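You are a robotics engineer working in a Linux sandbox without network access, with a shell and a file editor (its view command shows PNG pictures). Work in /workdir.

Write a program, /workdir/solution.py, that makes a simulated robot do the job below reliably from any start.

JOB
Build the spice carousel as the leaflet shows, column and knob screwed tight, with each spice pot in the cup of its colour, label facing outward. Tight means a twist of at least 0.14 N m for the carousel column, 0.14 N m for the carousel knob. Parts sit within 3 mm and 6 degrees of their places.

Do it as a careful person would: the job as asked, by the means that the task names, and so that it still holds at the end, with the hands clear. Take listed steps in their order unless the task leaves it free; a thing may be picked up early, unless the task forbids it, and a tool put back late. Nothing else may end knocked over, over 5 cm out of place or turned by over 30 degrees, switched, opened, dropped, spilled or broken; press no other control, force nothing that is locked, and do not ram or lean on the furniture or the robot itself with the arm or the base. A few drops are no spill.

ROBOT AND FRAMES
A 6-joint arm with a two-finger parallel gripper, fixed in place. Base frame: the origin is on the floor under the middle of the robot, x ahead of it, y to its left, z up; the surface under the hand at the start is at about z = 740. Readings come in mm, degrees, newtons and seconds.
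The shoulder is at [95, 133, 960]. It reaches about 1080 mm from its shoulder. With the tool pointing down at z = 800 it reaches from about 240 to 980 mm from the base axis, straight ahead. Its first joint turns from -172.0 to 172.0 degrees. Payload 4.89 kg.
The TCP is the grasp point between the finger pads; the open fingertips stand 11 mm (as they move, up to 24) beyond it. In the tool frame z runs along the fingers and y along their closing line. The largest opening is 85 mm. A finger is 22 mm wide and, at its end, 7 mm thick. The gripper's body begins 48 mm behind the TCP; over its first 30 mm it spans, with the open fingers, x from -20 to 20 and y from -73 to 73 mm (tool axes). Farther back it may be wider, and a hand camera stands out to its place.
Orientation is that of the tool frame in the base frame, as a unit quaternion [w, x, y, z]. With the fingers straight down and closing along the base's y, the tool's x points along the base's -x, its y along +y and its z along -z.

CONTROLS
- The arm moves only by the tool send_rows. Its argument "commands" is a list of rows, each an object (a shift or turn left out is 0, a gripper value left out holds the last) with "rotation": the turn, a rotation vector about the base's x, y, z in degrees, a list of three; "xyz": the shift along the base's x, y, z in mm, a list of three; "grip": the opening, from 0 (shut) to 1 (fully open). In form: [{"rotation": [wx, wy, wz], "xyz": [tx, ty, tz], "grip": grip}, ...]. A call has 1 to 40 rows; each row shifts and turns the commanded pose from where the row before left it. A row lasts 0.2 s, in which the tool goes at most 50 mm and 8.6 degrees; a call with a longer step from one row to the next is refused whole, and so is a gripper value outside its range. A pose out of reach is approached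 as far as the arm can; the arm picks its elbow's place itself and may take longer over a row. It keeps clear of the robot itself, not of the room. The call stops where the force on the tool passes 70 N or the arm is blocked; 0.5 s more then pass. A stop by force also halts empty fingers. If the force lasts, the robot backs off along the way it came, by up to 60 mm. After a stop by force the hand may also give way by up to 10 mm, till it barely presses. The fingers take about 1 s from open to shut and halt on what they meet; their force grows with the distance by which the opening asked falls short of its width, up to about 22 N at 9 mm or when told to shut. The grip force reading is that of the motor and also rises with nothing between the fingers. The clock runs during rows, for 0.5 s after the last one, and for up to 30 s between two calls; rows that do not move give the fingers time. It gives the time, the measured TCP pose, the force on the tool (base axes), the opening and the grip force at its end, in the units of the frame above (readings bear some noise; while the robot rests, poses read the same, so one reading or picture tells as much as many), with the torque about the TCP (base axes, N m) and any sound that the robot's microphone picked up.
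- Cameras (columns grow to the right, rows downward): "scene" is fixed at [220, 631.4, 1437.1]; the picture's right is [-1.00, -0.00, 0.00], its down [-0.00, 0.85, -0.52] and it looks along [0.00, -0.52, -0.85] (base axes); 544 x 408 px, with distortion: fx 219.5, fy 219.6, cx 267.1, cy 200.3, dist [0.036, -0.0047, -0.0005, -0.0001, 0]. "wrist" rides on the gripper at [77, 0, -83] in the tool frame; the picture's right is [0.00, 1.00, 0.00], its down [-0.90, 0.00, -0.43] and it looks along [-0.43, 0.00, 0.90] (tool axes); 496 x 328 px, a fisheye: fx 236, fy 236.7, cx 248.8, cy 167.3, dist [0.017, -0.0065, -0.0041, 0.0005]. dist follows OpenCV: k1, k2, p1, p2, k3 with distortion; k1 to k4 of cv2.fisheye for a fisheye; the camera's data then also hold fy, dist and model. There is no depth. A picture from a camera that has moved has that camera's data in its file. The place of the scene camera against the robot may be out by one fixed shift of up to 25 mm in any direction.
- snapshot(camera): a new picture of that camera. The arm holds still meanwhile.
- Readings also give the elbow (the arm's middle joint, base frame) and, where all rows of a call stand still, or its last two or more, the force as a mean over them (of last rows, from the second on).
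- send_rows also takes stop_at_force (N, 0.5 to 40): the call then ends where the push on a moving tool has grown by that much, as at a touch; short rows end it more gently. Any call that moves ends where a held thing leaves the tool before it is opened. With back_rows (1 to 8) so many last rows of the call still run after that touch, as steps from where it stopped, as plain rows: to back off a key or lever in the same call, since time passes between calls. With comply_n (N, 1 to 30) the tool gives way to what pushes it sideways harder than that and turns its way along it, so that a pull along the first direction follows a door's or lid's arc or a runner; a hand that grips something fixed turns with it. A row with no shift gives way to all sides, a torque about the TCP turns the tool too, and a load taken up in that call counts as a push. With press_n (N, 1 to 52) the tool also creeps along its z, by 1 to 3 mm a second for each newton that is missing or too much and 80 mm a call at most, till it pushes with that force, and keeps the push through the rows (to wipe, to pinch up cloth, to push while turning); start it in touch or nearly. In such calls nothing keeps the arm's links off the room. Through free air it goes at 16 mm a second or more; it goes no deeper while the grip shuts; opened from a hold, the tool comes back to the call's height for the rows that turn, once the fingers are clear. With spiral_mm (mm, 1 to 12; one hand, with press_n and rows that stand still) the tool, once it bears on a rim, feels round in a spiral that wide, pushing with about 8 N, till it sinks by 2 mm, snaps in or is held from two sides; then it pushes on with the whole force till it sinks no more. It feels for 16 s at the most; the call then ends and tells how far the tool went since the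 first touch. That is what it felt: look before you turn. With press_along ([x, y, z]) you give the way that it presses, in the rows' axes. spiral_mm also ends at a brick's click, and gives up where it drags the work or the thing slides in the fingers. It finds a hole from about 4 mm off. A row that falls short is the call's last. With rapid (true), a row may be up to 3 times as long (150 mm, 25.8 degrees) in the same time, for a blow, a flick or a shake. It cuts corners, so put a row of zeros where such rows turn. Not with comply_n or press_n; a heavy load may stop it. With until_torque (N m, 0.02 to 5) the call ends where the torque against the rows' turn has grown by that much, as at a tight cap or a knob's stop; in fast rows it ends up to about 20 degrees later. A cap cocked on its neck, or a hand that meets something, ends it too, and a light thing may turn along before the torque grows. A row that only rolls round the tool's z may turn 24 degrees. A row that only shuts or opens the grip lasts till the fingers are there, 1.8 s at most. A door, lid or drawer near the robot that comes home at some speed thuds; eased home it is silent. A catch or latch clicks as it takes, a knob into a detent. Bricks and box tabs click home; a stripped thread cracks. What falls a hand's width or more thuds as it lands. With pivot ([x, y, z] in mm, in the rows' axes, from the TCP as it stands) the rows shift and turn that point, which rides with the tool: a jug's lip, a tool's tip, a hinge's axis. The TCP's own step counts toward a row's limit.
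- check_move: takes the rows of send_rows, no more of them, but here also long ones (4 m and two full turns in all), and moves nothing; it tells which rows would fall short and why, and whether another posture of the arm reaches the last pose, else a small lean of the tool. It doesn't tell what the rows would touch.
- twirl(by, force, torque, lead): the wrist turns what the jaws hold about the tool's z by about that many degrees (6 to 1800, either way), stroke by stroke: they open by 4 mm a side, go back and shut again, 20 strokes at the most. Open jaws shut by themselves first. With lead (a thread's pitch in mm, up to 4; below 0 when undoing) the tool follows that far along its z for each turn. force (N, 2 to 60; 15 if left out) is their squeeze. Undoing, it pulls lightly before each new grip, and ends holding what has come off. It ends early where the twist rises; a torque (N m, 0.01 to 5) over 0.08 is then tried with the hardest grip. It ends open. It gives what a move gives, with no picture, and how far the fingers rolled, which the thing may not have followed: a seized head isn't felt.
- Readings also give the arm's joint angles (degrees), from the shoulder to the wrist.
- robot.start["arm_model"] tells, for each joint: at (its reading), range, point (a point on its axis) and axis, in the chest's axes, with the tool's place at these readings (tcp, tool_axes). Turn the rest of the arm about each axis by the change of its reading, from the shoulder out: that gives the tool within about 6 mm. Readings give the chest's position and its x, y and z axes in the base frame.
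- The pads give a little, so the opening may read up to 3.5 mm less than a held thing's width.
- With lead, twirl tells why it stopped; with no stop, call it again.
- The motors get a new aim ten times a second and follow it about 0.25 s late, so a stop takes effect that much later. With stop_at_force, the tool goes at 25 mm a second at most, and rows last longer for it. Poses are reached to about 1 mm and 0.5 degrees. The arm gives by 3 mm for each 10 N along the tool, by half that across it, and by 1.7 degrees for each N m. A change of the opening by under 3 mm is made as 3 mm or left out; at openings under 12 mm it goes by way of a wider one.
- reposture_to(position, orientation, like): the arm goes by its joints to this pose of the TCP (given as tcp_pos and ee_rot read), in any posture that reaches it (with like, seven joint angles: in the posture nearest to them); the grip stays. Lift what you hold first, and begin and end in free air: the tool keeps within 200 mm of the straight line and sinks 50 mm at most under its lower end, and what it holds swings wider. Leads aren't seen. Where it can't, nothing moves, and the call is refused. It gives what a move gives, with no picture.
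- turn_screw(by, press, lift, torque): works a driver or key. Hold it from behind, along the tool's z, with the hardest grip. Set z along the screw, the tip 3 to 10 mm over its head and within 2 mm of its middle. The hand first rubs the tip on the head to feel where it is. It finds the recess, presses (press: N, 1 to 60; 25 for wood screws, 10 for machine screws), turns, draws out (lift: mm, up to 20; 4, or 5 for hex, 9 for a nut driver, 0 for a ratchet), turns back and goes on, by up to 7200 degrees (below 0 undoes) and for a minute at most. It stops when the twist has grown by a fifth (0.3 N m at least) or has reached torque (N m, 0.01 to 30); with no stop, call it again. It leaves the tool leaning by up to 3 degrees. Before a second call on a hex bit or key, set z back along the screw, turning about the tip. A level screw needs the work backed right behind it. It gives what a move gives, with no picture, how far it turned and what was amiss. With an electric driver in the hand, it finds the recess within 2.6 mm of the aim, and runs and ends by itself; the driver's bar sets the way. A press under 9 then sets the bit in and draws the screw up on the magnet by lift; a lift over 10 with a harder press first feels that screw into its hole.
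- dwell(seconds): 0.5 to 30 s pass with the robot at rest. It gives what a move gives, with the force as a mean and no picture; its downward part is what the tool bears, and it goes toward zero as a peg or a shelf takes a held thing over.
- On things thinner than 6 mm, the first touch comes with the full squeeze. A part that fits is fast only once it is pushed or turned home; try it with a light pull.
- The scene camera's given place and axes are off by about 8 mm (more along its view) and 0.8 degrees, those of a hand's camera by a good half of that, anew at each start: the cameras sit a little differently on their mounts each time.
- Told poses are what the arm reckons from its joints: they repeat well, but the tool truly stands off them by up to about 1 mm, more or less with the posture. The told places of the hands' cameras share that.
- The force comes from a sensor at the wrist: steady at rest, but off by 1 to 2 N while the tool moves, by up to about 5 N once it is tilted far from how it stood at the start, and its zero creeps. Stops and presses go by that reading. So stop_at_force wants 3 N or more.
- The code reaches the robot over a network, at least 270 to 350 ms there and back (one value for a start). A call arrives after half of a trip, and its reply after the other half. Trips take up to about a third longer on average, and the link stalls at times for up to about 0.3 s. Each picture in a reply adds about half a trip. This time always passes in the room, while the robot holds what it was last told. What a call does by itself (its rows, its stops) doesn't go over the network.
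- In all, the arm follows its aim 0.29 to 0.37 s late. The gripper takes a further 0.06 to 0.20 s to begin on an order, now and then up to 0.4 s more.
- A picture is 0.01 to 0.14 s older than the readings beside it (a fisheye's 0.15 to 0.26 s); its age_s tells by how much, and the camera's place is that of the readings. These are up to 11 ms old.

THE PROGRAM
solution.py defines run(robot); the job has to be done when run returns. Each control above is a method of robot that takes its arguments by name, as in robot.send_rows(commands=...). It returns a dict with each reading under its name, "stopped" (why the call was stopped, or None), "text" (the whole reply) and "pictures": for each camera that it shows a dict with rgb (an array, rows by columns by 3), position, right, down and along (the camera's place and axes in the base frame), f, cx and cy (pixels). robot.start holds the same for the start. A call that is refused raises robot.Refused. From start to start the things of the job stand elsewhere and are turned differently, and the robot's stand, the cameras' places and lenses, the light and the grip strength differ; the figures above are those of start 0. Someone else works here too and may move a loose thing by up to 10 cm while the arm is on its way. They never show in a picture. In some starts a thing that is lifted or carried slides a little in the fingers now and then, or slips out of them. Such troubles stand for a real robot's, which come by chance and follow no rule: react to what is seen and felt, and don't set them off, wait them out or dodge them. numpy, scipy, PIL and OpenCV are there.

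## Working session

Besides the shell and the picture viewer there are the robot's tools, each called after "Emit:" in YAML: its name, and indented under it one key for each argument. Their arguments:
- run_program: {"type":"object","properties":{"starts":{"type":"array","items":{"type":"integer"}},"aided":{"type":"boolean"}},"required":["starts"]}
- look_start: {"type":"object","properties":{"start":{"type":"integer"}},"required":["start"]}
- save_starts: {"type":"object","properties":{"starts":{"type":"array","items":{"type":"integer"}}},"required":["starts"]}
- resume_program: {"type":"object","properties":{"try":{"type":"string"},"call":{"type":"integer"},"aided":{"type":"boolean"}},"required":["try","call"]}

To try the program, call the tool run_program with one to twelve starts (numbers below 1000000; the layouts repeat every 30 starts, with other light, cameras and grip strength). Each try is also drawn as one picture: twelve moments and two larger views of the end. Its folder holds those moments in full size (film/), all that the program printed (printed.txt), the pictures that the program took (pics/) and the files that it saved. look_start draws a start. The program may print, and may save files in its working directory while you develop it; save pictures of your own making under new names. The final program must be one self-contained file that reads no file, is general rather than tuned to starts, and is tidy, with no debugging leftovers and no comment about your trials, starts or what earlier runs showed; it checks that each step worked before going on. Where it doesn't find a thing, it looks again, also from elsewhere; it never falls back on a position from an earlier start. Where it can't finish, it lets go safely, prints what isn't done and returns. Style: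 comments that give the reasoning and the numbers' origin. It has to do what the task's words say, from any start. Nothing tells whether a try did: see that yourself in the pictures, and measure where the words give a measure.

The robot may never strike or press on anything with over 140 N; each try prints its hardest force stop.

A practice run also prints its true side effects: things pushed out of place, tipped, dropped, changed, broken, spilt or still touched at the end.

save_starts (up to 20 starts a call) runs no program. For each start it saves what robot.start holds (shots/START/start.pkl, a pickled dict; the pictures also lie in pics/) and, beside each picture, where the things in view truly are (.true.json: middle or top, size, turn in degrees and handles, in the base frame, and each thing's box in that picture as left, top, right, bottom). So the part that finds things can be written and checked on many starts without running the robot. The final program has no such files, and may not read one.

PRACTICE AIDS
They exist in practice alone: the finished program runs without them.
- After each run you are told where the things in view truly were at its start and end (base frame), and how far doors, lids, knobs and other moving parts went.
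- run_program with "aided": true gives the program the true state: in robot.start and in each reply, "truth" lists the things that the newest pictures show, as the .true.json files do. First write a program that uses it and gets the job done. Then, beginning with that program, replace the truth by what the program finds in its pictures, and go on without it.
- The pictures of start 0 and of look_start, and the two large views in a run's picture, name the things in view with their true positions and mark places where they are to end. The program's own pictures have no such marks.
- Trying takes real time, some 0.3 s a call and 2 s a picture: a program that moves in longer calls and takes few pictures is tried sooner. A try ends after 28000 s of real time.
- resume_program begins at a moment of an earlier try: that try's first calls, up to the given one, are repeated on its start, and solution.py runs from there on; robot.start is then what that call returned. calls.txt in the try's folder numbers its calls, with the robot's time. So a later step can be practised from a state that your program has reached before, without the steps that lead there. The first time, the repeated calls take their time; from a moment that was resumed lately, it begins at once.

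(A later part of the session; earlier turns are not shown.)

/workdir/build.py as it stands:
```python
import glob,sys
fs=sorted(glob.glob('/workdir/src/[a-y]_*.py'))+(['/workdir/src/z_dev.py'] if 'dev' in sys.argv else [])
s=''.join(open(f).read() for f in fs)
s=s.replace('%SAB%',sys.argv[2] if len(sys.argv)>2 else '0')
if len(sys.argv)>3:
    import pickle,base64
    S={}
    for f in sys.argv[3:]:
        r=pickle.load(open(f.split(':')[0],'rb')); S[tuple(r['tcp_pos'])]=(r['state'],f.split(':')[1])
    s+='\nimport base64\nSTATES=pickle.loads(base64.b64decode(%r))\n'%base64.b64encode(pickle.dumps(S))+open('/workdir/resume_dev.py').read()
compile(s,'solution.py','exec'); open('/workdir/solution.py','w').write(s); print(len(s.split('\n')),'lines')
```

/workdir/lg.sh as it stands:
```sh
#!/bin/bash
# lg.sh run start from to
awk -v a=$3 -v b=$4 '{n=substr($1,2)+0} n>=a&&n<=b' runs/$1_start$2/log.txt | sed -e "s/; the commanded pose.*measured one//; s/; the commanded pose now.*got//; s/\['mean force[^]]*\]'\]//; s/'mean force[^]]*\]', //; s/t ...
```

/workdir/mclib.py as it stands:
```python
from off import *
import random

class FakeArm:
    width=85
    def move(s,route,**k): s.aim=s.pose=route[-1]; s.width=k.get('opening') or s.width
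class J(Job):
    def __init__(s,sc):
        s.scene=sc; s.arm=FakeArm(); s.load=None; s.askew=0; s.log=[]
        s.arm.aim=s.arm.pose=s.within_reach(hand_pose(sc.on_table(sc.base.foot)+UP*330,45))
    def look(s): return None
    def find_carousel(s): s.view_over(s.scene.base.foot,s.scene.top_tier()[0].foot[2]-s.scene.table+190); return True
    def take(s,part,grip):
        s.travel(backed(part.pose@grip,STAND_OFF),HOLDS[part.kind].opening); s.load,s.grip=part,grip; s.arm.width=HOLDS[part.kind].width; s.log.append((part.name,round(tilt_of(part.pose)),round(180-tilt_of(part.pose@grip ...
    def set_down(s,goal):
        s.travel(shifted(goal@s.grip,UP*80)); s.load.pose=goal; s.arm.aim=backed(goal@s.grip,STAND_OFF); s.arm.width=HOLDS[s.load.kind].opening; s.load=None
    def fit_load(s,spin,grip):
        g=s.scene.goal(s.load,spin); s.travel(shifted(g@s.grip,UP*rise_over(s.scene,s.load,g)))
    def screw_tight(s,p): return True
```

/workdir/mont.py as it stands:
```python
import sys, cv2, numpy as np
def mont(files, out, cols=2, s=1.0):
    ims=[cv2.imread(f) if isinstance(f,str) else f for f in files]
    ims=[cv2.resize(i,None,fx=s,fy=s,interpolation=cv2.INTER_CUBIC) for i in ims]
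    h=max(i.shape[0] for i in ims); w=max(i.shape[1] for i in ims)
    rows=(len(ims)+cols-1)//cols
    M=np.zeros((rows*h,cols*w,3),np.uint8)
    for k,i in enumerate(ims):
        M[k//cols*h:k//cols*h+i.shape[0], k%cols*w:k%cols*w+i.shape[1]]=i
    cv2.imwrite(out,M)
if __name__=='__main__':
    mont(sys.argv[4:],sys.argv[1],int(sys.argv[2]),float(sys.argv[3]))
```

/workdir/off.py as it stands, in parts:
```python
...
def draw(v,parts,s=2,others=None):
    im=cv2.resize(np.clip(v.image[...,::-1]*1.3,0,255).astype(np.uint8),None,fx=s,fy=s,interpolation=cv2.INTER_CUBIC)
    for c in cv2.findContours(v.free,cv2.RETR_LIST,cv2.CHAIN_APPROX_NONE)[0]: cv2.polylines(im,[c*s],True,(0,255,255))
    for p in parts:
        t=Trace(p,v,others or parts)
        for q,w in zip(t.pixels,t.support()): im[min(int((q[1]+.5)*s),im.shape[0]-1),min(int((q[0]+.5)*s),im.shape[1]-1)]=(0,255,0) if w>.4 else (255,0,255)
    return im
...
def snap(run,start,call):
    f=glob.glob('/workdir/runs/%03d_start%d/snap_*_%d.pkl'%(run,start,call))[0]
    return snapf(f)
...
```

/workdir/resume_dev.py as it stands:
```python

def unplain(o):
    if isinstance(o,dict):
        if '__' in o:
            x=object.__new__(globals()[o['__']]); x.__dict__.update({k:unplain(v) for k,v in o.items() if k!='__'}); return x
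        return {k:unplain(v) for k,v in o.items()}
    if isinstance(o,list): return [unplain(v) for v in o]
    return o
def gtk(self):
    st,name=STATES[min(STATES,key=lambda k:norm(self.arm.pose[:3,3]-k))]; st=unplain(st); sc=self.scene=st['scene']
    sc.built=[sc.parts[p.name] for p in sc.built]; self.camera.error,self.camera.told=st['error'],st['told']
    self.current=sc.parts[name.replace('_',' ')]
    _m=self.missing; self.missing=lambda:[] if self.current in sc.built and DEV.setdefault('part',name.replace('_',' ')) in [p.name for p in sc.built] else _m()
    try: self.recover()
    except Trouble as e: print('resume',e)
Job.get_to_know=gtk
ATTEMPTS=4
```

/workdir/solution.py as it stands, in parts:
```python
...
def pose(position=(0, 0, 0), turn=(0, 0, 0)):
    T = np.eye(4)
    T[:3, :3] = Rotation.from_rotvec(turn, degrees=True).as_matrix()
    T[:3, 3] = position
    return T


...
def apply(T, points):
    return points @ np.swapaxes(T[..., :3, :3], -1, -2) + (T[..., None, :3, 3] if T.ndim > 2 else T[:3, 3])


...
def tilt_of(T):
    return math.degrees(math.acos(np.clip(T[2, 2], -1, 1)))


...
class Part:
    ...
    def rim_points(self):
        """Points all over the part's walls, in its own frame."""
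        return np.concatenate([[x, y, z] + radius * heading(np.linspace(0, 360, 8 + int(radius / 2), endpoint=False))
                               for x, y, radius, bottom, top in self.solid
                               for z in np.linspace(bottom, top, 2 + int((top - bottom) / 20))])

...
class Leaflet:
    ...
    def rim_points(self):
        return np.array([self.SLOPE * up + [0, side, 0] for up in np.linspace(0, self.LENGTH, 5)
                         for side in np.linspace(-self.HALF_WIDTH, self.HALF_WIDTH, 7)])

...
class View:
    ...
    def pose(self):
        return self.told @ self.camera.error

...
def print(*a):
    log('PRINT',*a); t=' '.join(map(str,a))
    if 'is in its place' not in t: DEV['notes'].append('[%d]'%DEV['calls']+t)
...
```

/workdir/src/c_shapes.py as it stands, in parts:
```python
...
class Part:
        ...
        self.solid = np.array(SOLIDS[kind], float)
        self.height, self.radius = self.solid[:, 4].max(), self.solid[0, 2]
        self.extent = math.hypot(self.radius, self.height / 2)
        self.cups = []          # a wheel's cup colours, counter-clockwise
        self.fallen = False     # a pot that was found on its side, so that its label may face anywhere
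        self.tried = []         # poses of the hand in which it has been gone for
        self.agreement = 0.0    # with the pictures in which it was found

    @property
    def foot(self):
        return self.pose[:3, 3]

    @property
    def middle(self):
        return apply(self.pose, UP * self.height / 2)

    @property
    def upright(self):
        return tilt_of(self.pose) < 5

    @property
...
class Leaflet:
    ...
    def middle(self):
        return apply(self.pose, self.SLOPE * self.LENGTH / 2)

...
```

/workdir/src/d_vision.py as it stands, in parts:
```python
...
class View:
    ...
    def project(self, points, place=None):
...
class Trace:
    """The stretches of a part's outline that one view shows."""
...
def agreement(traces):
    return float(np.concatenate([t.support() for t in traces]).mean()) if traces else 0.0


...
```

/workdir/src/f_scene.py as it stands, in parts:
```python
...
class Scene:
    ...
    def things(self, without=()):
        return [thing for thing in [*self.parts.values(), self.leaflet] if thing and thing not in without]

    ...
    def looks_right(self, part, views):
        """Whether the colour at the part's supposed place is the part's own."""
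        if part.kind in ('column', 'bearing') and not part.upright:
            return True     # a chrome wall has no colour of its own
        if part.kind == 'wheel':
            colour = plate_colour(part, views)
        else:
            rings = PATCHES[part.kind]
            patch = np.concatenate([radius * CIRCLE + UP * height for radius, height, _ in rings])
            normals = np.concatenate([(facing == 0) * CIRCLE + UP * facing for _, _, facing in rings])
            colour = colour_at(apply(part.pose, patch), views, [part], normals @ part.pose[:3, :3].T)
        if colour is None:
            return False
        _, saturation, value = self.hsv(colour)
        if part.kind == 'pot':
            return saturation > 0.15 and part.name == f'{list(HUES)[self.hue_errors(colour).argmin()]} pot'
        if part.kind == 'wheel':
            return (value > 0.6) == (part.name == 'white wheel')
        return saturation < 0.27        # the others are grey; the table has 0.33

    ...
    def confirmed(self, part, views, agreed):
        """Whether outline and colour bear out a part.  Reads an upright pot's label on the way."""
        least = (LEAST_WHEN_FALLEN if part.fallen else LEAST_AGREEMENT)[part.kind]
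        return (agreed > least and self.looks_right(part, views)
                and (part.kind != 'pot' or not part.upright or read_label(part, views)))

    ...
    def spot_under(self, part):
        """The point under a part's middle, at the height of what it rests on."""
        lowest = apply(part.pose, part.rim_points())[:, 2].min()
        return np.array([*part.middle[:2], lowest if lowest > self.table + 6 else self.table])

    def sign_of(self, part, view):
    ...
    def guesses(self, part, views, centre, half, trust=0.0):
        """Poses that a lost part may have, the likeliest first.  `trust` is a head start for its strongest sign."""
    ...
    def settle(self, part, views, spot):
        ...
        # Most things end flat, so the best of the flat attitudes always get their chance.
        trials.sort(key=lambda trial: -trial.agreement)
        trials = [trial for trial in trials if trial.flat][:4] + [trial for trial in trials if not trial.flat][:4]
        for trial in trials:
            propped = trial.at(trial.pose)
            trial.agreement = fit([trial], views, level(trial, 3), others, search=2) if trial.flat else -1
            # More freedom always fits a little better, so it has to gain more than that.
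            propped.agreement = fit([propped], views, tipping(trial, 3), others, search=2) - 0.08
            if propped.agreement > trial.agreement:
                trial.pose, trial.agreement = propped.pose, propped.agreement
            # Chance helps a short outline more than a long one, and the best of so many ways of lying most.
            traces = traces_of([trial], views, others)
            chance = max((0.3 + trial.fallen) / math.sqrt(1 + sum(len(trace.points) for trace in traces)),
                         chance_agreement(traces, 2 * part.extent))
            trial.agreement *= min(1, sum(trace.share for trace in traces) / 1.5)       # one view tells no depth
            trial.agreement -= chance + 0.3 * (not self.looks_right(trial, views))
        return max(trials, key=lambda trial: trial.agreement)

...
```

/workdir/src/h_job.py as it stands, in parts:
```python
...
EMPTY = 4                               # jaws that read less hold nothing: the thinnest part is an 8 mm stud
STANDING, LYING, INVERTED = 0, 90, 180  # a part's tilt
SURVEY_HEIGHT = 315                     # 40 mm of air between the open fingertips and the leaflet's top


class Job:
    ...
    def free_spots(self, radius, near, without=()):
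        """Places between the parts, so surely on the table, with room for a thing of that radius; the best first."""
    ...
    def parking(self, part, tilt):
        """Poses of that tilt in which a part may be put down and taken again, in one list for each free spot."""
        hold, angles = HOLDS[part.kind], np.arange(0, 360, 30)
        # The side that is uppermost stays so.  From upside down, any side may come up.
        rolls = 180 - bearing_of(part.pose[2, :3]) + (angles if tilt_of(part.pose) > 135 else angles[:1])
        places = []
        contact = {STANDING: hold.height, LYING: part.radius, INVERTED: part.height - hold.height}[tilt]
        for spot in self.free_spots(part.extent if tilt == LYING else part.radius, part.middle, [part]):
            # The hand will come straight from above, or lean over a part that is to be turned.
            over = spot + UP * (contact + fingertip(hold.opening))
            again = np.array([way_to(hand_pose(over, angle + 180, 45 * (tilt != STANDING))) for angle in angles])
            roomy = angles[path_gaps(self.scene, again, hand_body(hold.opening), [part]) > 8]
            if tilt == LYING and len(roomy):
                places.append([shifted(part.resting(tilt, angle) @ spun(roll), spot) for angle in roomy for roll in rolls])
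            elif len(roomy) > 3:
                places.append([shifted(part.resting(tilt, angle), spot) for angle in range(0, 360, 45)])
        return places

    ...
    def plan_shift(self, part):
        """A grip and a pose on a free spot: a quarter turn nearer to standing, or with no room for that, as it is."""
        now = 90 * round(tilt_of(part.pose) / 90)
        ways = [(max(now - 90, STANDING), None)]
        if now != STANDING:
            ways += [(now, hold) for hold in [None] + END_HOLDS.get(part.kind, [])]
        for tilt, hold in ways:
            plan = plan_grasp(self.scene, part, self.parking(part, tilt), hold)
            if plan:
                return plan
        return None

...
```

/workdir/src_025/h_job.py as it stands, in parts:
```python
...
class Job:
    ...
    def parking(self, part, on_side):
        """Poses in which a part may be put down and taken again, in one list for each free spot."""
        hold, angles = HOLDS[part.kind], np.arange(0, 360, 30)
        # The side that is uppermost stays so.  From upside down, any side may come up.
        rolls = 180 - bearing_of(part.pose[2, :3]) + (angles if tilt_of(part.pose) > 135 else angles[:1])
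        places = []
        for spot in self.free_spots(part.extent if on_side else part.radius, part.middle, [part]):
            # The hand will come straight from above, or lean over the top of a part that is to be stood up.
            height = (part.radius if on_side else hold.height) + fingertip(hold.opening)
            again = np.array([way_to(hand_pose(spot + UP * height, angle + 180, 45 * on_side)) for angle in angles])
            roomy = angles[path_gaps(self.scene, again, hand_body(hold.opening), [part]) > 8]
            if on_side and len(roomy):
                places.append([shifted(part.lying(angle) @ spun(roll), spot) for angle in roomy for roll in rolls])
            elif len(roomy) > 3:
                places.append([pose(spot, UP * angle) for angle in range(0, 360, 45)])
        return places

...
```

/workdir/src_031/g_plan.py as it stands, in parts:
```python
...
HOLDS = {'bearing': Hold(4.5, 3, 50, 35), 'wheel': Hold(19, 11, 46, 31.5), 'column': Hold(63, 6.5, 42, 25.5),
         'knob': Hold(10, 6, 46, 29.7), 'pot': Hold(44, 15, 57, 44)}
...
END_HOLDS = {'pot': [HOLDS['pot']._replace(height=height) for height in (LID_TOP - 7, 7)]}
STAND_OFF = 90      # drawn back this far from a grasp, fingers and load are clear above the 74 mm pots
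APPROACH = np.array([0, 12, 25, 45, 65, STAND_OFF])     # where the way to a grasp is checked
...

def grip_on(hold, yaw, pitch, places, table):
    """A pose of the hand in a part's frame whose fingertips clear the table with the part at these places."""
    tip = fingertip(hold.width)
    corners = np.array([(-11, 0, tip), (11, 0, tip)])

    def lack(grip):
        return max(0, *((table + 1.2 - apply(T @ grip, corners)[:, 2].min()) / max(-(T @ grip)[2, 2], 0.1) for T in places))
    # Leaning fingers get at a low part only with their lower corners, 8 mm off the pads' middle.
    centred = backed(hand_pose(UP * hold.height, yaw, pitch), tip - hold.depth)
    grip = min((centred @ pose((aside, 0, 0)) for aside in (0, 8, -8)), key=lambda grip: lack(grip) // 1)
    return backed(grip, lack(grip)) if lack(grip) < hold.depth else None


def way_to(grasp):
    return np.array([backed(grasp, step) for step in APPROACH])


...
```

```bash
cd /workdir; python3 - <<'E'
p='src/g_plan.py'; s=open(p).read()
o=open('runs/027_start102/solution.py').read()
s=s[:s.index('def grip_on')]+o[o.index('def grip_on'):o.index('def way_to')]+s[s.index('def way_to'):]
old="STAND_OFF = 90 "
s=s.replace(old,"EDGE_HOLD = HOLDS['bearing']._replace(depth=10)     # a bearing on edge stands tall enough for a deeper grip\n"+old)
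open(p,'w').write(s)
p='src/h_job.py'; s=open(p).read()
s=s.replace("STANDING, LYING, INVERTED = 0, 90, 180  # a part's tilt\n","STANDING, LYING, INVERTED = 0, 90, 180  # a part's tilt\nTOPPLING = 40                           # a bearing falls flat from any tilt under 76 degrees\n")
old=s[s.index("        contact = {STANDING"):s.index("            # The hand will come straight from above")]
new="""        contact = {STANDING: hold.height, INVERTED: part.height - hold.height}.get(tilt, part.radius)
        on_side = tilt not in (STANDING, INVERTED)
        for spot in self.free_spots(part.extent if on_side else part.radius, part.middle, [part]):
"""
s=s.replace(old,new)
s=s.replace("            if tilt == LYING and len(roomy):","            if on_side and len(roomy):")
old="""        if now != STANDING:
            ways +="""
new="""        if part.kind == 'bearing' and now == LYING:     # too thin for leaning fingers to lay it flat
            ways = [(TOPPLING, EDGE_HOLD), (LYING, EDGE_HOLD)]
        elif now != STANDING:
            ways +="""
assert old in s; s=s.replace(old,new)
open(p,'w').write(s)
E
cat > t.py <<'E'
from mclib import *
v=snap(33,97,16); sc=v.scene; p=sc.parts['second bearing']; j=J(sc)
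g,goal=j.plan_shift(p); print(tilt_of(p.pose),tilt_of(goal),180-tilt_of(p.pose@g),180-tilt_of(goal@g),(goal@g)[:3,3],apply(goal,p.rim_points())[:,2].min())
E
python3 t.py; python3 build.py dev 0 runs/026_start97/snap_118_341.pkl:second_bearing
```

```text
89.99999999999999 40.00000000000001 24.99999999999997 25.00000000000003 [584.02974468  36.08798784 767.24879532] 739.9273342693289
2102 lines
```

Emit:
resume_program:
  try: "026_start97"
  call: 341
  aided: true

```text
start 97: the program ran to its end; ended at 1489 s after 144 calls; force stops 0; side effects: none; picture: runs/034_start97/film.png
truly, at the start (base frame, mm): carousel base middle [421.0, 371.0, 773.0], turned -45.0 degrees; thrust bearing middle [137.0, 665.0, 744.0], turned -83.0 degrees; black carousel wheel middle [210.0, 420.0, 755.0], turned -64.0 degrees; chilli pot middle [207.0, 732.0, 777.0], turned -42.0 degrees; curry pot middle [714.0, -1.0, 777.0], turned -63.0 degrees; pepper pot middle [-30.0, 601.0, 777.0], turned -162.0 degrees; salt pot middle [760.0, 126.0, 777.0], turned -39.0 degrees; thrust bearing middle [612.0, -17.0, 744.0], turned -50.0 degrees; white carousel wheel middle [458.0, 161.0, 755.0], turned -25.0 degrees; five spice pot middle [666.0, 259.0, 777.0], turned 52.0 degrees; garlic pot middle [283.0, 595.0, 777.0], turned 68.0 degrees; cumin pot middle [65.0, 543.0, 777.0], turned -61.0 degrees; ginger pot middle [664.0, 75.0, 777.0], turned -33.0 degrees; carousel column middle [562.0, 301.0, 801.0], turned -44.0 degrees; carousel knob middle [383.0, 511.0, 758.0], turned -130.0 degrees; leaflet middle [602.0, 547.0, 873.0], turned -51.0 degrees
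truly, at the end (base frame, mm): carousel base middle [421.0, 371.0, 773.0], turned -45.0 degrees; black carousel wheel middle [421.0, 372.0, 778.0], turned -93.0 degrees; chilli pot middle [356.0, 375.0, 804.0], turned -95.0 degrees; curry pot middle [417.0, 305.0, 804.0], turned -5.0 degrees; pepper pot middle [487.0, 367.0, 804.0], turned 86.0 degrees; salt pot middle [424.0, 437.0, 804.0], turned 177.0 degrees; thrust bearing middle [626.0, 97.0, 744.0], turned -106.0 degrees; white carousel wheel middle [458.0, 161.0, 755.0], turned -25.0 degrees; five spice pot middle [666.0, 259.0, 777.0], turned 52.0 degrees; garlic pot middle [285.0, 590.0, 777.0], turned 65.0 degrees; cumin pot middle [65.0, 543.0, 777.0], turned -61.0 degrees; ginger pot middle [664.0, 75.0, 777.0], turned -33.0 degrees; carousel column middle [421.0, 371.0, 856.0], turned -5.0 degrees; carousel knob middle [383.0, 511.0, 758.0], turned -130.0 degrees
[41]At the second bearing: the arm stopped on its way (stopped in row 13: the held thing left the tool; the commanded pose is now the measured one). [125]At the second bearing: the second bearing cannot be reached. [142]Not done, because the second bearing does not come right. Still to be mounted: second bearing, white wheel, knob, orange pot, teal pot, purple pot, pink pot. BAD thrust bearing r342.2 z0; white carousel wheel r213.2 z0; orange e277.8 label77 z0 til
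```

```bash
cd /workdir; ./lg.sh 034 97 14 145 | grep -v "\] rows .*w 85" | grep -v "measure [a-z]* \(pot\|wheel\)\|measure knob\|track_car" | cut -c1-200 | head -70
```

```text
[15 1070] spot second bearing -> True true [598, 47, 757] yaw -3 tilt 90 | est-true [0.4, -0.7, 0.6] dyaw 179 tilt 90 
[15 1070] recover -> 
[15 1070] turn_label second bearing -> False true [598, 47, 757] yaw -3 tilt 90 | est-true [0.4, -0.7, 0.6] dyaw 179 tilt 90 
[15 1070] plan_grasp second bearing (Hold(height=4.5, depth=10, opening=50, width=35),) tilt 90 -> None
[15 1070] plan_grasp second bearing (Hold(height=4.5, depth=10, opening=50, width=35),) tilt 90 -> hand tilt 12 / 12
[16 1086] rows 34 [598.3, 25.1, 860.3] F [0.7, -1.7, -0.2] Tz 0.01 w 50.1 
[17 1088] rows 2 [597.5, 24.9, 859.2] F [0.4, -1.8, -0.1] Tz -0.01 w 50.1 
[18 1088] measure second bearing -> True true [598, 47, 757] yaw -3 tilt 90 | est-true [-0.6, -0.5, 0.6] dyaw 178.9 tilt 90 
[19 1090] rows 4 [596.5, 36.7, 803.8] F [0.4, -0.7, -0.6] Tz 0 w 50.1 
[20 1093] rows 10 {'stop_at_force': 5} [597.7, 44.4, 770.8] F [0.5, -1.5, -0.2] Tz 0 w 50.1 
[21 1095] rows 2 [597.6, 44.4, 770.8] F [0.3, -1.3, -0.4] Tz 0 w 36 
[22 1097] rows 7 [596.8, 25.3, 859.2] F [0.3, -1.6, -1.1] Tz -0.02 w 36 
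[23 1097] measure_load second bearing -> true [597, 28, 845] yaw -4 tilt 90 | est-true [0, -0.6, 1] dyaw 63.3 tilt 90.1 
[24 1104] rows 24 [582.7, 32.3, 849.9] F [0.2, -0.2, 1.6] Tz -0.01 w 36 
[25 1104] measure_load second bearing -> true [582, 31, 836] yaw 150 tilt 90 | est-true [-0.4, -0.5, 0.7] dyaw 15.8 tilt 90.2 
[26 1108] rows 15 {'stop_at_force': 5} [582.8, 32, 781.3] F [-0.1, 0, 1.6] Tz 0.01 w 36 
[27 1111] rows 21 {'stop_at_force': 4} [583, 32.8, 770.8] F [-0.3, -0.3, 2.3] Tz 0 w 36 @ 8: TOUCH 
[28 1112] rows 2 [583, 32.8, 770.8] F [-0.2, -0.1, 1.7] Tz 0 w 50.1 
[29 1115] rows 6 [592.2, 48.5, 858.5] F [0.1, -0.3, 0.9] Tz -0.03 w 50.1 
[30 1116] rows 4 [581, 32.1, 888.6] F [0.1, -0.1, 0.2] Tz -0.02 w 84.9 
[31 1116] measure second bearing -> True true [582, 31, 757] yaw 151 tilt 90 | est-true [0.1, -0.2, 0.6] dyaw 178.5 tilt 90 
[31 1116] shift second bearing -> true [582, 31, 757] yaw 151 tilt 90 | est-true [0.1, -0.2, 0.6] dyaw 178.5 tilt 90 
[32 1120] rows 10 [420.6, 371, 952.9] F [0.2, -0.6, 0.2] Tz -0.01 w 84.9 
[33 1120] plan_grasp second bearing (Hold(height=4.5, depth=10, opening=50, width=35),) tilt 90 -> hand tilt 25 / 25
[34 1124] rows 11 [559.3, -7.2, 851.9] F [-0.4, -1.5, -1.7] Tz 0.02 w 50.1 
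[35 1124] measure second bearing -> True true [582, 31, 757] yaw 151 tilt 90 | est-true [-1.8, -2.2, 0.6] dyaw 177.4 tilt 90 
[36 1126] rows 4 [569.4, 11.9, 800.9] F [0.4, -2.2, -1.8] Tz 0.09 w 50.1 
[37 1129] rows 10 {'stop_at_force': 5} [577.2, 23.6, 769.8] F [0.5, -1.9, -1.2] Tz 0.08 w 50.1 
[38 1131] rows 2 [577.1, 23.5, 769.8] F [0.5, -2.2, -1.2] Tz 0.09 w 36 
[39 1134] rows 7 [556.9, -9, 851.9] F [0.6, -2, -2.1] Tz 0.06 w 36 
[40 1134] measure_load second bearing -> true [562, -1, 839] yaw 151 tilt 90 | est-true [-1.9, -3, 0.7] dyaw 122.5 tilt 89.9 
[41 1138] SLIP second bearing true [626, 96, 748] yaw -106 tilt 2 | est-true [-65.9, -100, 91.7] dyaw 19.5 tilt 89.9
[41 1138] rows 13 [583.7, 35.7, 847.2] F [-0.3, 0.7, 2.9] Tz 0.06 w 1.5 @ 13: the held thing left the tool 
[41 1138] PRINT At the second bearing: the arm stopped on its way (@ 13: the held thing left the tool).
[42 1140] rows 2 [583.7, 35.7, 847.2] F [-0.3, 0.1, 2.8] Tz 0.04 w 0 
[43 1142] rows 2 [583.7, 35.7, 847.2] F [-0.3, 0.3, 2.8] Tz 0.04 w 50.1 
[44 1144] rows 8 [602, 68.5, 929.2] F [-0.3, 0.5, 2] Tz 0.04 w 50.1 
[45 1147] rows 9 [421.1, 371.4, 952.9] F [0.3, -0.5, 0] Tz -0.01 w 84.9 
[47 1150] rows 9 [532.7, 80.3, 1029.8] F [0, -0.6, 0.6] Tz -0.01 w 84.9 
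[49 1154] rows 9 [629.9, -19.6, 1029.5] F [-0.5, -0.8, 0.2] Tz -0.02 w 84.9 
[51 1168] rows 11 [598.8, 123.6, 883] F [-0.2, -0.6, 1.7] Tz 0.06 w 84.9 
[53 1173] rows 15 [598.7, 68.9, 882.8] F [-0.3, -1.3, -0.7] Tz 0.02 w 84.9 
[55 1177] rows 14 [653.6, 68.7, 882.8] F [0.4, -1.1, -0.1] Tz -0.07 w 84.9 
[57 1194] rows 30 [375.1, 213.8, 882.9] F [-0.4, -0.8, 1.2] Tz 0.07 w 84.9 
[58 1195] rows 2 [373.5, 213.3, 882.9] F [-0.6, -1.1, 1.6] Tz 0.07 w 84.9 
[60 1199] rows 15 [374, 158.1, 883.2] F [-0.3, -1, -0.5] Tz 0.02 w 84.9 
[62 1204] rows 14 [428, 157.8, 882.9] F [0.5, -0.3, -0.5] Tz -0.04 w 84.9 
[64 1224] rows 28 [460.7, 247.4, 883.6] F [-0.9, -0.9, 1.1] Tz 0.08 w 84.9 
[65 1225] rows 2 [460.7, 245.2, 882.6] F [-0.5, -0.8, 0.9] Tz 0.06 w 84.9 
[67 1230] rows 15 [460.1, 191.1, 882.3] F [-0.2, -0.8, -0.4] Tz 0.01 w 84.9 
[69 1234] rows 14 [515.4, 191.4, 882.3] F [0.5, -0.9, -0.6] Tz -0.04 w 84.9 
[70 1235] rows 2 [514, 190.8, 883.6] F [0.3, -1.1, -0.6] Tz -0.06 w 84.9 
[71 1235] spot second bearing -> False true [626, 97, 744] yaw -106 tilt 0 | est-true [-45, -66, 0.4] dyaw 76 tilt 0 
[72 1255] rows 15 [648.7, 65.3, 1055.7] F [-0.2, -0.8, -0.1] Tz -0.01 w 84.9 
[74 1258] rows 7 [481.1, 237.9, 1055.5] F [-0.1, -1.1, 0] Tz 0 w 84.9 
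[76 1261] rows 7 [299.4, 423.7, 1055.4] F [0, -1, -0.1] Tz -0.01 w 84.9 
[78 1264] rows 7 [131.7, 594.9, 1055] F [0.6, -1.1, 0.5] Tz 0 w 84.9 
[80 1266] rows 6 [261.2, 721.2, 1055.4] F [-0.1, -1.2, 0.3] Tz 0.01 w 84.9 
[82 1269] rows 7 [428.7, 549.5, 1055.7] F [-0.5, -1, 0.4] Tz 0 w 84.9 
[84 1272] rows 7 [610.1, 363.7, 1055.8] F [-0.2, -0.9, 0.4] Tz 0 w 84.9 
[86 1275] rows 7 [777, 190.9, 1055.3] F [0, -0.3, 0.2] Tz -0.02 w 84.9 
[88 1309] rows 15 [598.9, 124.6, 883.8] F [-0.6, -0.6, 0.9] Tz 0.05 w 84.9 
[90 1314] rows 15 [599.4, 69.9, 883.5] F [-0.1, -1.5, 0] Tz 0.05 w 84.9 
[91 1315] rows 2 [599.4, 69.9, 883.6] F [-0.2, -1.1, -0.5] Tz 0.03 w 84.9 
[93 1319] rows 14 [652.2, 68.1, 883.7] F [-0.1, -0.7, -0.6] Tz -0.06 w 84.9 
[94 1319] spot second bearing -> False true [626, 97, 744] yaw -106 tilt 0 | est-true [-45, -66, 0.4] dyaw 76 tilt 0 
[95 1332] rows 10 [754.2, 15, 1055.2] F [-0.1, -1, 0.7] Tz -0.01 w 84.9 
[97 1335] rows 7 [586.8, 187, 1054.9] F [0, -1.5, 0.7] Tz 0.01 w 84.9 
[99 1338] rows 7 [404.7, 373.3, 1055.1] F [0.1, -1.2, 0.3] Tz -0.01 w 84.9 
[101 1341] rows 7 [237.2, 544.3, 1055.6] F [-0.3, -2, 0.3] Tz -0.02 w 84.9 
```

```bash
cd /workdir; NOSET=zzz ./lg.sh 034 97 56 56 | cut -c1-170;  ./lg.sh 034 97 102 145 | grep -v "\] rows .*w 8[45]" | grep -v "measure [a-z]* \(pot\|wheel\)\|measure knob\|track_car" | cut -c1-200 | head -40; cat > t.py <<'E'
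from off import *
V=[snap(34,97,c) for c in (52,54,56)]; sc=V[-1].scene; p=sc.parts['second bearing']
g=sc.guesses(p,V,np.array((626,97,740),float),50)[0]
print(g.middle,tilt_of(g.pose),g.agreement,sc.looks_right(g,V),[(round(t.share,2),len(t.points),round(agreement([t]),2)) for t in [Trace(g,v,sc.things([p])) for v in V]])
rows=[]
for parts in ([],[g]):
    ims=[]
    for v in V:
        q=v.project(np.array([626,97,745.]))*3; ims.append(cv2.getRectSubPix(draw(v,parts,3,sc.things([p])),(330,300),(float(q[0]),float(q[1]))))
    rows.append(np.hstack(ims))
cv2.imwrite('o.png',np.vstack(rows))
E
python3 t.py
```

```text
[56 1177] settle second bearing at [617.74, 60.2, 739.93] agree 0.26 true [626, 97, 744] yaw -106 tilt 0 | est-true [1.6, -2.5, -1.4] dyaw -163.9 tilt 5.1
[56 1177] settle second bearing at [577.74, 72.2, 739.93] agree -0.04 true [626, 97, 744] yaw -106 tilt 0 | est-true [-32.5, -8.4, 13.6] dyaw -9.5 tilt 90
[56 1177] settle second bearing at [625.85, 96.74, 739.93] agree 0.33 true [626, 97, 744] yaw -106 tilt 0 | est-true [-0.2, -0.3, 0.4] dyaw -164 tilt 0
[56 1177] settle second bearing at [606.45, 66.93, 739.93] agree 0.33 true [626, 97, 744] yaw -106 tilt 0 | est-true [-0.2, -0.3, 0.4] dyaw -164 tilt 0
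[56 1177] settle second bearing at [664.16, 74.58, 813.43] agree -0.03 true [626, 97, 744] yaw -106 tilt 0 | est-true [43.4, -29.4, 85.4] dyaw -169.2 tilt 35.2
[56 1177] settle second bearing at [625.74, 96.2, 739.93] agree 0.33 true [626, 97, 744] yaw -106 tilt 0 | est-true [-0.2, -0.3, 0.4] dyaw -164 tilt 0
[125 1424] spot second bearing -> True true [626, 97, 744] yaw -106 tilt 0 | est-true [0.1, -0.6, 2.3] dyaw -0.4 tilt 23.8 
[125 1424] recover second bearing -> true [626, 97, 744] yaw -106 tilt 0 | est-true [0.1, -0.6, 2.3] dyaw -0.4 tilt 23.8 
[125 1424] turn_label second bearing -> False true [626, 97, 744] yaw -106 tilt 0 | est-true [0.1, -0.6, 2.3] dyaw -0.4 tilt 23.8 
[125 1424] plan_grasp second bearing (None,) tilt 24 -> None
[125 1424] plan_grasp second bearing (None,) tilt 24 -> None
[125 1424] plan_grasp second bearing (None,) tilt 24 -> None
[125 1424] plan_grasp second bearing (None,) tilt 24 -> None
[125 1424] plan_grasp second bearing (None,) tilt 24 -> None
[125 1424] PRINT At the second bearing: the second bearing cannot be reached.
[140 1474] spot second bearing -> True true [626, 97, 744] yaw -106 tilt 0 | est-true [-0.2, -0.1, 0.4] dyaw -164 tilt 0 
[140 1474] recover -> 
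[142 1488] PRINT Not done, because the second bearing does not come right. Still to be mounted: second bearing, white wheel, knob, orange pot, teal pot, purple pot, pink pot.
[144 1488] [{'name': 'carousel base', 'centre': [421, 371, 773], 'size': [160, 160, 66], 'yaw': -45, 'tilt': 0, 'foot_top_z': [740, 806]}, {'name': 'black carousel wheel', 'centre': [421, 372, 778], '
[144 1488] ['[41]At the second bearing: the arm stopped on its way (@ 13: the held thing left the tool).', '[125]At the second bearing: the second bearing cannot be reached.', '[142]Not done, because 
[624.75884457  97.56518925 748.68643081] 17.69118736529924 0.37266008048184024 True [(np.float64(1.0), 107, 0.5), (np.float64(1.0), 108, 0.63), (np.float64(0.27), 29, 0.12)]
```

View /workdir/o.png

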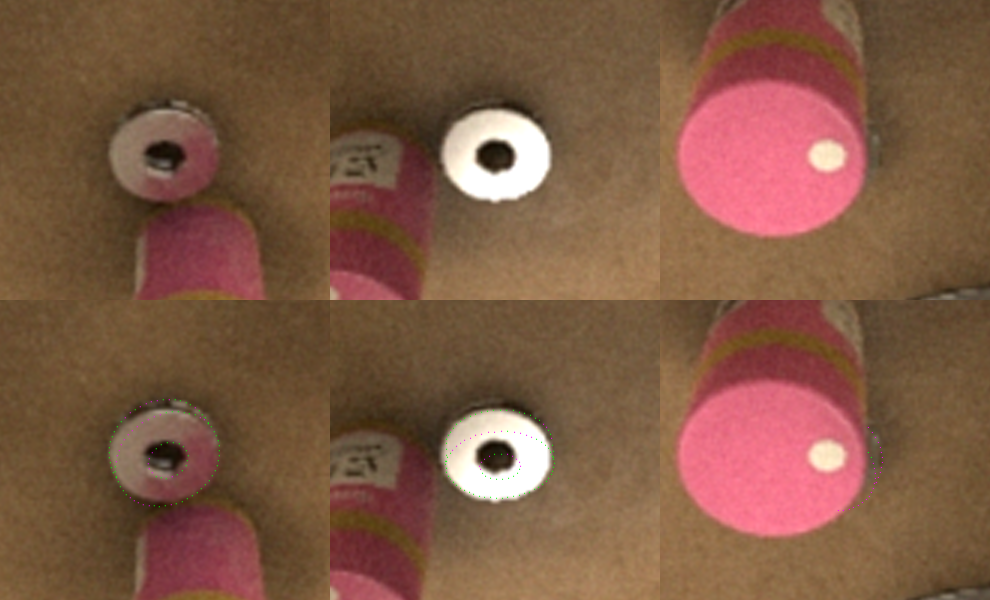

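```bash
cd /workdir; python3 - <<'E'
p='src/f_scene.py'; s=open(p).read()
old="""        if part.kind in ('column', 'bearing') and not part.upright:
            return True     # a chrome wall has no colour of its own
"""
new="""        if part.kind in ('column', 'bearing'):      # chrome is grey only where it mirrors the ceiling
            if tilt_of(part.pose) > 45:
                return True
            if len(views) > 1:
                return any(self.looks_right(part, [view]) for view in views)
"""
assert old in s; s=s.replace(old,new)
old="""        lowest = apply(part.pose, part.rim_points())[:, 2].min()
        return np.array([*part.middle[:2], lowest if lowest > self.table + 6 else self.table])
"""
new="""        return np.array([*part.middle[:2], part.lowest if part.lowest > self.table + 6 else self.table])
"""
assert old in s; s=s.replace(old,new)
old="            if propped.agreement > trial.agreement:\n"
new="            if propped.agreement > trial.agreement and propped.lowest > self.table - 4:\n"
assert old in s; s=s.replace(old,new)
open(p,'w').write(s)
p='src/c_shapes.py'; s=open(p).read()
old="""    @property
    def upright(self):"""
s=s.replace(old,"""    @property
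    def lowest(self):
        return apply(self.pose, self.rim_points())[:, 2].min()

"""+old); open(p,'w').write(s)
E
cat > t.py <<'E'
from off import *
for cs in ((52,54,56),(89,92,94)):
    V=[snap(34,97,c) for c in cs]; sc=V[-1].scene; p=sc.parts['second bearing']
    g=sc.guesses(p,V,np.array((626,97,740),float),50)[0]
    print(g.middle,tilt_of(g.pose),g.agreement,sc.confirmed(g,V,g.agreement))
E
python3 t.py; sed -i 's/^ATTEMPTS=4/ATTEMPTS=8/' resume_dev.py; python3 build.py dev 0 runs/026_start97/snap_118_341.pkl:second_bearing;  (timeout 1500 python3 bench.py 1/ > b1.txt 2>&1 &)
```

```text
[625.77165133  96.68169518 744.5       ] 0.0 0.6665833185671034 True
[626.02050138  96.87244765 744.42733427] 0.0 0.6184182037833594 True
2108 lines
```

Emit:
resume_program:
  try: "026_start97"
  call: 341
  aided: true

```text
start 97: the program ran to its end; ended at 1400 s after 125 calls; force stops 0; side effects: none; picture: runs/035_start97/film.png
truly, at the start (base frame, mm): carousel base middle [421.0, 371.0, 773.0], turned -45.0 degrees; thrust bearing middle [137.0, 665.0, 744.0], turned -83.0 degrees; black carousel wheel middle [210.0, 420.0, 755.0], turned -64.0 degrees; chilli pot middle [207.0, 732.0, 777.0], turned -42.0 degrees; curry pot middle [714.0, -1.0, 777.0], turned -63.0 degrees; pepper pot middle [-30.0, 601.0, 777.0], turned -162.0 degrees; salt pot middle [760.0, 126.0, 777.0], turned -39.0 degrees; thrust bearing middle [612.0, -17.0, 744.0], turned -50.0 degrees; white carousel wheel middle [458.0, 161.0, 755.0], turned -25.0 degrees; five spice pot middle [666.0, 259.0, 777.0], turned 52.0 degrees; garlic pot middle [283.0, 595.0, 777.0], turned 68.0 degrees; cumin pot middle [65.0, 543.0, 777.0], turned -61.0 degrees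; ginger pot middle [664.0, 75.0, 777.0], turned -33.0 degrees; carousel column middle [562.0, 301.0, 801.0], turned -44.0 degrees; carousel knob middle [383.0, 511.0, 758.0], turned -130.0 degrees; leaflet middle [602.0, 547.0, 873.0], turned -51.0 degrees
truly, at the end (base frame, mm): black carousel wheel middle [421.0, 372.0, 778.0], turned -93.0 degrees; chilli pot middle [356.0, 375.0, 804.0], turned -95.0 degrees; curry pot middle [417.0, 305.0, 804.0], turned -5.0 degrees; pepper pot middle [487.0, 367.0, 804.0], turned 86.0 degrees; salt pot middle [424.0, 437.0, 804.0], turned 177.0 degrees; thrust bearing middle [421.0, 371.0, 870.0], turned -102.0 degrees; white carousel wheel middle [458.0, 161.0, 755.0], turned -25.0 degrees; five spice pot middle [666.0, 259.0, 777.0], turned 52.0 degrees; garlic pot middle [285.0, 590.0, 777.0], turned 65.0 degrees; cumin pot middle [65.0, 543.0, 777.0], turned -61.0 degrees; ginger pot middle [664.0, 75.0, 777.0], turned -33.0 degrees; carousel column middle [421.0, 371.0, 856.0], turned -5.0 degrees; carousel knob middle [383.0, 511.0, 758.0], turned -130.0 degrees; leaflet middle [602.0, 547.0, 873.0], turned -51.0 degrees
[41]regrip second bearing 5/14 [43]regrip second bearing 3/14 [51]At the second bearing: the second bearing cannot be reached. [87]At the second bearing: the arm stopped on its way (stopped in row 5: the held thing left the tool; the commanded pose is now the measured one). [123]The carousel is built. BAD white carousel wheel r214.2 z0; orange e278.0 label77 z0 tilt0; purple e314.3 label0 z
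```

```bash
cd /workdir; ./lg.sh 035 97 33 125 | grep -v "\] rows .*w 8[45]" | grep -v "measure [a-z]* \(pot\|wheel\)\|measure knob\|track_car" | cut -c1-190 | head -60; cut -c1-150 b1.txt
```

```text
[34 1129] plan_grasp second bearing (Hold(height=4.5, depth=10, opening=50, width=35),) tilt 90 -> hand tilt 25 / 25
[35 1133] rows 11 [558.3, -7.4, 851.8] F [0.3, -1.6, -1.7] Tz 0.05 w 50.1 
[36 1133] measure second bearing -> True true [580, 31, 757] yaw 150 tilt 90 | est-true [-1.6, -2.4, 0.6] dyaw 179.4 tilt 90 
[37 1135] rows 4 [568.7, 11.7, 800.6] F [0.2, -2.5, -1.3] Tz 0.08 w 50.1 
[38 1138] rows 10 {'stop_at_force': 5} [576.1, 23.3, 770.4] F [0, -2.1, -1.4] Tz 0.06 w 50.1 
[39 1140] rows 2 [576.1, 23.4, 770.5] F [0.3, -2, -1.5] Tz 0.06 w 36 
[40 1142] rows 7 [556.4, -9.7, 851.8] F [0.2, -1.6, -2.9] Tz 0.04 w 36 
[41 1142] measure_load second bearing -> true [561, -2, 839] yaw 150 tilt 90 | est-true [-0.9, -1.7, 1.1] dyaw 179.3 tilt 76.2 
[41 1142] REGRIP [4.77, 0.16, 1.16] [0.05, 13.95, 0.03]
[42 1147] rows 11 [581.4, 32.1, 847.9] F [0.3, -0.2, 1.6] Tz -0.01 w 36 
[43 1147] measure_load second bearing -> true [581, 32, 832] yaw -149 tilt 54 | est-true [0.4, -0.2, -0.2] dyaw 119.2 tilt 53.9 
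[43 1147] REGRIP [-2.44, -0.02, -2.48] [-0.05, -13.75, -0.03]
[44 1152] rows 15 {'stop_at_force': 5} [579.8, 30.8, 780.8] F [0, -0.6, 1.1] Tz -0.01 w 36 
[45 1154] rows 22 {'stop_at_force': 4} [580.1, 30.7, 772.4] F [0.2, -0.2, 1.3] Tz -0.01 w 36 @ 7: TOUCH 
[46 1156] rows 2 [580.1, 30.6, 772.4] F [0.4, -0.6, 1.1] Tz -0.02 w 50.1 
[47 1158] rows 6 [588.5, 45.9, 861.2] F [-0.4, -0.1, 1] Tz -0.01 w 50.1 
[49 1160] measure second bearing -> True true [580, 30, 744] yaw -138 tilt 0 | est-true [-0.7, -0.1, 10.8] dyaw 106.9 tilt 40 
[49 1160] shift second bearing -> true [580, 30, 744] yaw -138 tilt 0 | est-true [-0.7, -0.1, 10.8] dyaw 106.9 tilt 40 
[51 1163] plan_grasp second bearing (None,) tilt 40 -> None
[51 1163] plan_grasp second bearing (None,) tilt 40 -> None
[51 1163] plan_grasp second bearing (None,) tilt 40 -> None
[51 1163] plan_grasp second bearing (None,) tilt 40 -> None
[51 1163] plan_grasp second bearing (None,) tilt 40 -> None
[51 1163] PRINT At the second bearing: the second bearing cannot be reached.
[81 1265] spot second bearing -> True true [580, 30, 744] yaw -138 tilt 0 | est-true [0.3, 0.1, 0.4] dyaw -132 tilt 0 
[81 1265] recover -> 
[81 1265] turn_label second bearing -> False true [580, 30, 744] yaw -138 tilt 0 | est-true [0.3, 0.1, 0.4] dyaw -132 tilt 0 
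[81 1265] plan_grasp second bearing () tilt 0 -> hand tilt 0 / 0
[82 1279] rows 21 [580.8, 30.5, 855.5] F [-0.5, -1, 0.9] Tz 0 w 50.1 
[83 1279] measure second bearing -> True true [580, 30, 744] yaw -138 tilt 0 | est-true [-0.2, -0.1, 0.4] dyaw -132 tilt 0 
[84 1282] rows 5 [580.4, 30.9, 778.5] F [-0.4, -0.5, 0.8] Tz 0 w 50.1 
[85 1284] rows 5 {'stop_at_force': 5} [580.4, 29.7, 765.5] F [0.1, -0.6, 0.8] Tz 0.01 w 50.1 
[86 1286] rows 2 [580.4, 29.7, 765.6] F [-0.4, -0.6, 0.9] Tz 0.01 w 35.1 
[87 1287] SLIP second bearing true [580, 28, 744] yaw -141 tilt 0 | est-true [-0.2, 1.7, 0.4] dyaw -129 tilt 0
[87 1287] rows 7 [580.6, 29.8, 830.5] F [-0.2, -1.2, -0.1] Tz -0.02 w 0 @ 5: the held thing left the tool 
[87 1287] PRINT At the second bearing: the arm stopped on its way (@ 5: the held thing left the tool).
[88 1289] rows 2 [580.8, 29.7, 830.5] F [0, -0.7, -0.3] Tz -0.02 w 0 
[89 1291] rows 2 [580.8, 29.7, 830.5] F [-0.5, -1.1, -0.2] Tz -0.02 w 49.5 
[90 1293] rows 8 [580.9, 29.6, 921] F [-0.3, -0.8, -0.1] Tz -0.03 w 49.5 
[109 1356] spot second bearing -> True true [580, 28, 744] yaw -141 tilt 0 | est-true [0.5, -0.1, 0.4] dyaw -129 tilt 0 
[109 1356] recover second bearing -> true [580, 28, 744] yaw -141 tilt 0 | est-true [0.5, -0.1, 0.4] dyaw -129 tilt 0 
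[109 1356] turn_label second bearing -> False true [580, 28, 744] yaw -141 tilt 0 | est-true [0.5, -0.1, 0.4] dyaw -129 tilt 0 
[109 1356] plan_grasp second bearing () tilt 0 -> hand tilt 0 / 0
[110 1369] rows 14 [581.2, 27.8, 854.2] F [0.3, -1, 0.8] Tz -0.02 w 50.4 
[111 1369] measure second bearing -> True true [580, 28, 744] yaw -141 tilt 0 | est-true [0.6, -0.2, 0.4] dyaw -129 tilt 0 
[112 1372] rows 5 [580.6, 27.9, 778.4] F [0, -0.8, 0.1] Tz -0.01 w 50.4 
[113 1374] rows 5 {'stop_at_force': 5} [581, 27.8, 765.1] F [0.2, -0.9, 0.3] Tz 0 w 50.4 
[114 1376] rows 2 [581.1, 27.9, 765.3] F [-0.2, -1.1, 0.5] Tz -0.01 w 35.1 
[115 1378] rows 7 [580.6, 28.2, 855.2] F [-0.1, -1.1, -0.2] Tz -0.03 w 35.1 
[116 1378] measure_load second bearing -> true [580, 28, 834] yaw -141 tilt 0 | est-true [0.3, 0, 0.5] dyaw -129 tilt 0.1 
[117 1384] rows 18 [420.8, 370.5, 991.6] F [-0.5, -0.9, 0] Tz -0.01 w 35.1 
[118 1384] measure_load second bearing -> true [421, 370, 971] yaw -102 tilt 0 | est-true [-0.3, 0.3, -0.1] dyaw -128.8 tilt 0.3 
[119 1388] rows 10 {'stop_at_force': 4} [421.1, 370.5, 948.6] F [0.5, -0.6, 0.8] Tz 0 w 35.1 
[120 1395] rows 35 {'stop_at_force': 4} [421, 371.1, 890.2] F [-0.2, -0.5, 1.1] Tz 0 w 35.1 @ 31: TOUCH 
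[120 1395] lower_onto second bearing -> True true [421, 371, 870] yaw -102 tilt 0 | est-true [-0.3, -0.7, 100.9] dyaw -128.8 tilt 0.3 
[121 1396] rows 2 [421, 371.1, 890.2] F [-0.2, -0.6, 0.9] Tz -0.01 w 50.4 
[122 1398] rows 6 [421.3, 370, 980.2] F [-0.5, -0.3, 0.3] Tz -0.02 w 50.4 
[123 1398] placing_error second bearing -> 0.57 true [421, 371, 870] yaw -102 tilt 0 | est-true [-0.1, 0, -1] dyaw -128.6 tilt 0 
[123 1398] mount second bearing -> true [421, 371, 870] yaw -102 tilt 0 | est-true [-0.1, 0, -1] dyaw -128.6 tilt 0 
[123 1398] PRINT The carousel is built.
 1 teal pot       z 22 t 90 | #0 e  1 dz  0 t 90 a1.05 | false -0.09 | e  1 dz  0 t 90 a0.62 True 36s
 3 orange pot     z 22 t 90 | #0 e  1 dz  0 t 90 a1.10 | false -0.01 | e  1 dz  0 t 90 a0.65 True 36s
 5 orange pot     z 22 t 90 | #0 e  1 dz  0 t 90 a1.10 | false 0.00 | e  1 dz  0 t 90 a0.65 True 35s
 7 orange pot     z 22 t 90 | #0 e  1 dz -0 t 90 a0.96 | false 0.11 | e  1 dz -0 t 90 a0.69 True 43s
 9 first bearing  z  4 t  0 | #0 e  0 dz  1 t  0 a1.00 | false 0.30 | e  1 dz  1 t  0 a0.68 True 15s
11 green pot      z 37 t  0 | #0 e  1 dz -0 t  0 a1.00 | false 0.05 | e  1 dz -0 t  0 a0.73 True 41s
13 knob           z 18 t  0 | #0 e  1 dz -0 t  0 a1.21 | false 0.27 | e  1 dz -0 t  0 a0.64 True 40s
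15 column         z 13 t 90 | #1 e  1 dz -0 t 90 a0.38 | false 0.58 | e  1 dz -0 t 90 a0.37 True 54s
17 red pot        z 22 t 90 | #0 e  1 dz -0 t 90 a0.85 | false 0.03 | e  0 dz -0 t 90 a0.61 True 37s
19 first bearing  z  4 t  0 | #0 e  0 dz -1 t  0 a1.20 | false 0.18 | e  1 dz -1 t  0 a0.47 True 17s
21 column         z 13 t 90 | #1 e  3 dz -0 t 90 a0.34 | false 0.55 | e  0 dz -0 t 90 a0.44 True 56s
23 red pot        z 22 t 90 | #0 e  1 dz -0 t 90 a0.77 | false 0.00 | e  1 dz -0 t 90 a0.56 True 35s
25 blue pot       z 22 t 90 | #0 e  1 dz -0 t 90 a1.04 | false 0.11 | e  1 dz -0 t 90 a0.65 True 38s
```

```bash
cd /workdir; NOSET=zzz ./lg.sh 035 97 52 109 | grep "settle\|spot" | awk '{print $1,$7,$8,$9,$10,$11,$NF}' | awk '$6>0.2 || NR<3' | head -50
```

```text
[59 [435.28, -18.1, 739.93] agree 0.2 90
[59 [579.28, 29.9, 739.93] agree 0.44 0
[59 [580.17, 29.89, 739.93] agree 0.44 0
[59 [513.34, 160.49, 743.93] agree 0.35 90
[59 [497.24, 199.38, 743.93] agree 0.35 90
[59 [458.34, 215.49, 743.93] agree 0.32 90
[59 [419.45, 199.38, 743.93] agree 0.52 90
[59 [403.34, 160.49, 743.93] agree 0.52 90
[59 [419.45, 121.6, 743.93] agree 0.28 90
[59 [458.34, 105.49, 743.93] agree 0.21 90
[59 [497.24, 121.6, 743.93] agree 0.33 90
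[59 [513.34, 160.49, 759.93] agree 0.25 90
[59 [497.24, 199.38, 759.93] agree 0.21 90
[59 [419.45, 199.38, 759.93] agree 0.37 90
[59 [403.34, 160.49, 759.93] agree 0.37 90
[59 [497.24, 121.6, 759.93] agree 0.25 90
[59 [579.28, 29.9, 739.93] agree 0.44 0
[81 [584.15, 25.88, 739.93] agree 0.65 0
[81 [580.27, 30.07, 739.93] agree 0.65 0
[81 [604.87, 4.94, 739.93] agree 0.65 0
[81 [580.15, 29.88, 739.93] agree 0.65 0
[81 True true [580, 30, 744] 0
[96 [576.1, 25.74, 739.93] agree 0.47 0
[96 [580.43, 27.62, 739.93] agree 0.47 0
[96 [513.08, 160.62, 743.93] agree 0.28 90
[96 [496.97, 199.51, 743.93] agree 0.38 90
[96 [458.08, 215.62, 743.93] agree 0.32 90
[96 [496.97, 121.73, 743.93] agree 0.28 90
[96 [496.97, 199.51, 759.93] agree 0.24 90
[96 [458.08, 215.62, 759.93] agree 0.21 90
[96 [496.97, 121.73, 759.93] agree 0.28 2
[96 [580.1, 29.74, 739.93] agree 0.47 0
[109 [584.42, 23.62, 739.93] agree 0.61 0
[109 [552.42, 47.62, 739.93] agree 0.62 0
[109 [580.48, 27.97, 739.93] agree 0.63 0
[109 [604.59, 1.87, 739.93] agree 0.61 0
[109 [580.42, 27.62, 739.93] agree 0.61 0
[109 True true [580, 28, 744] 0
```

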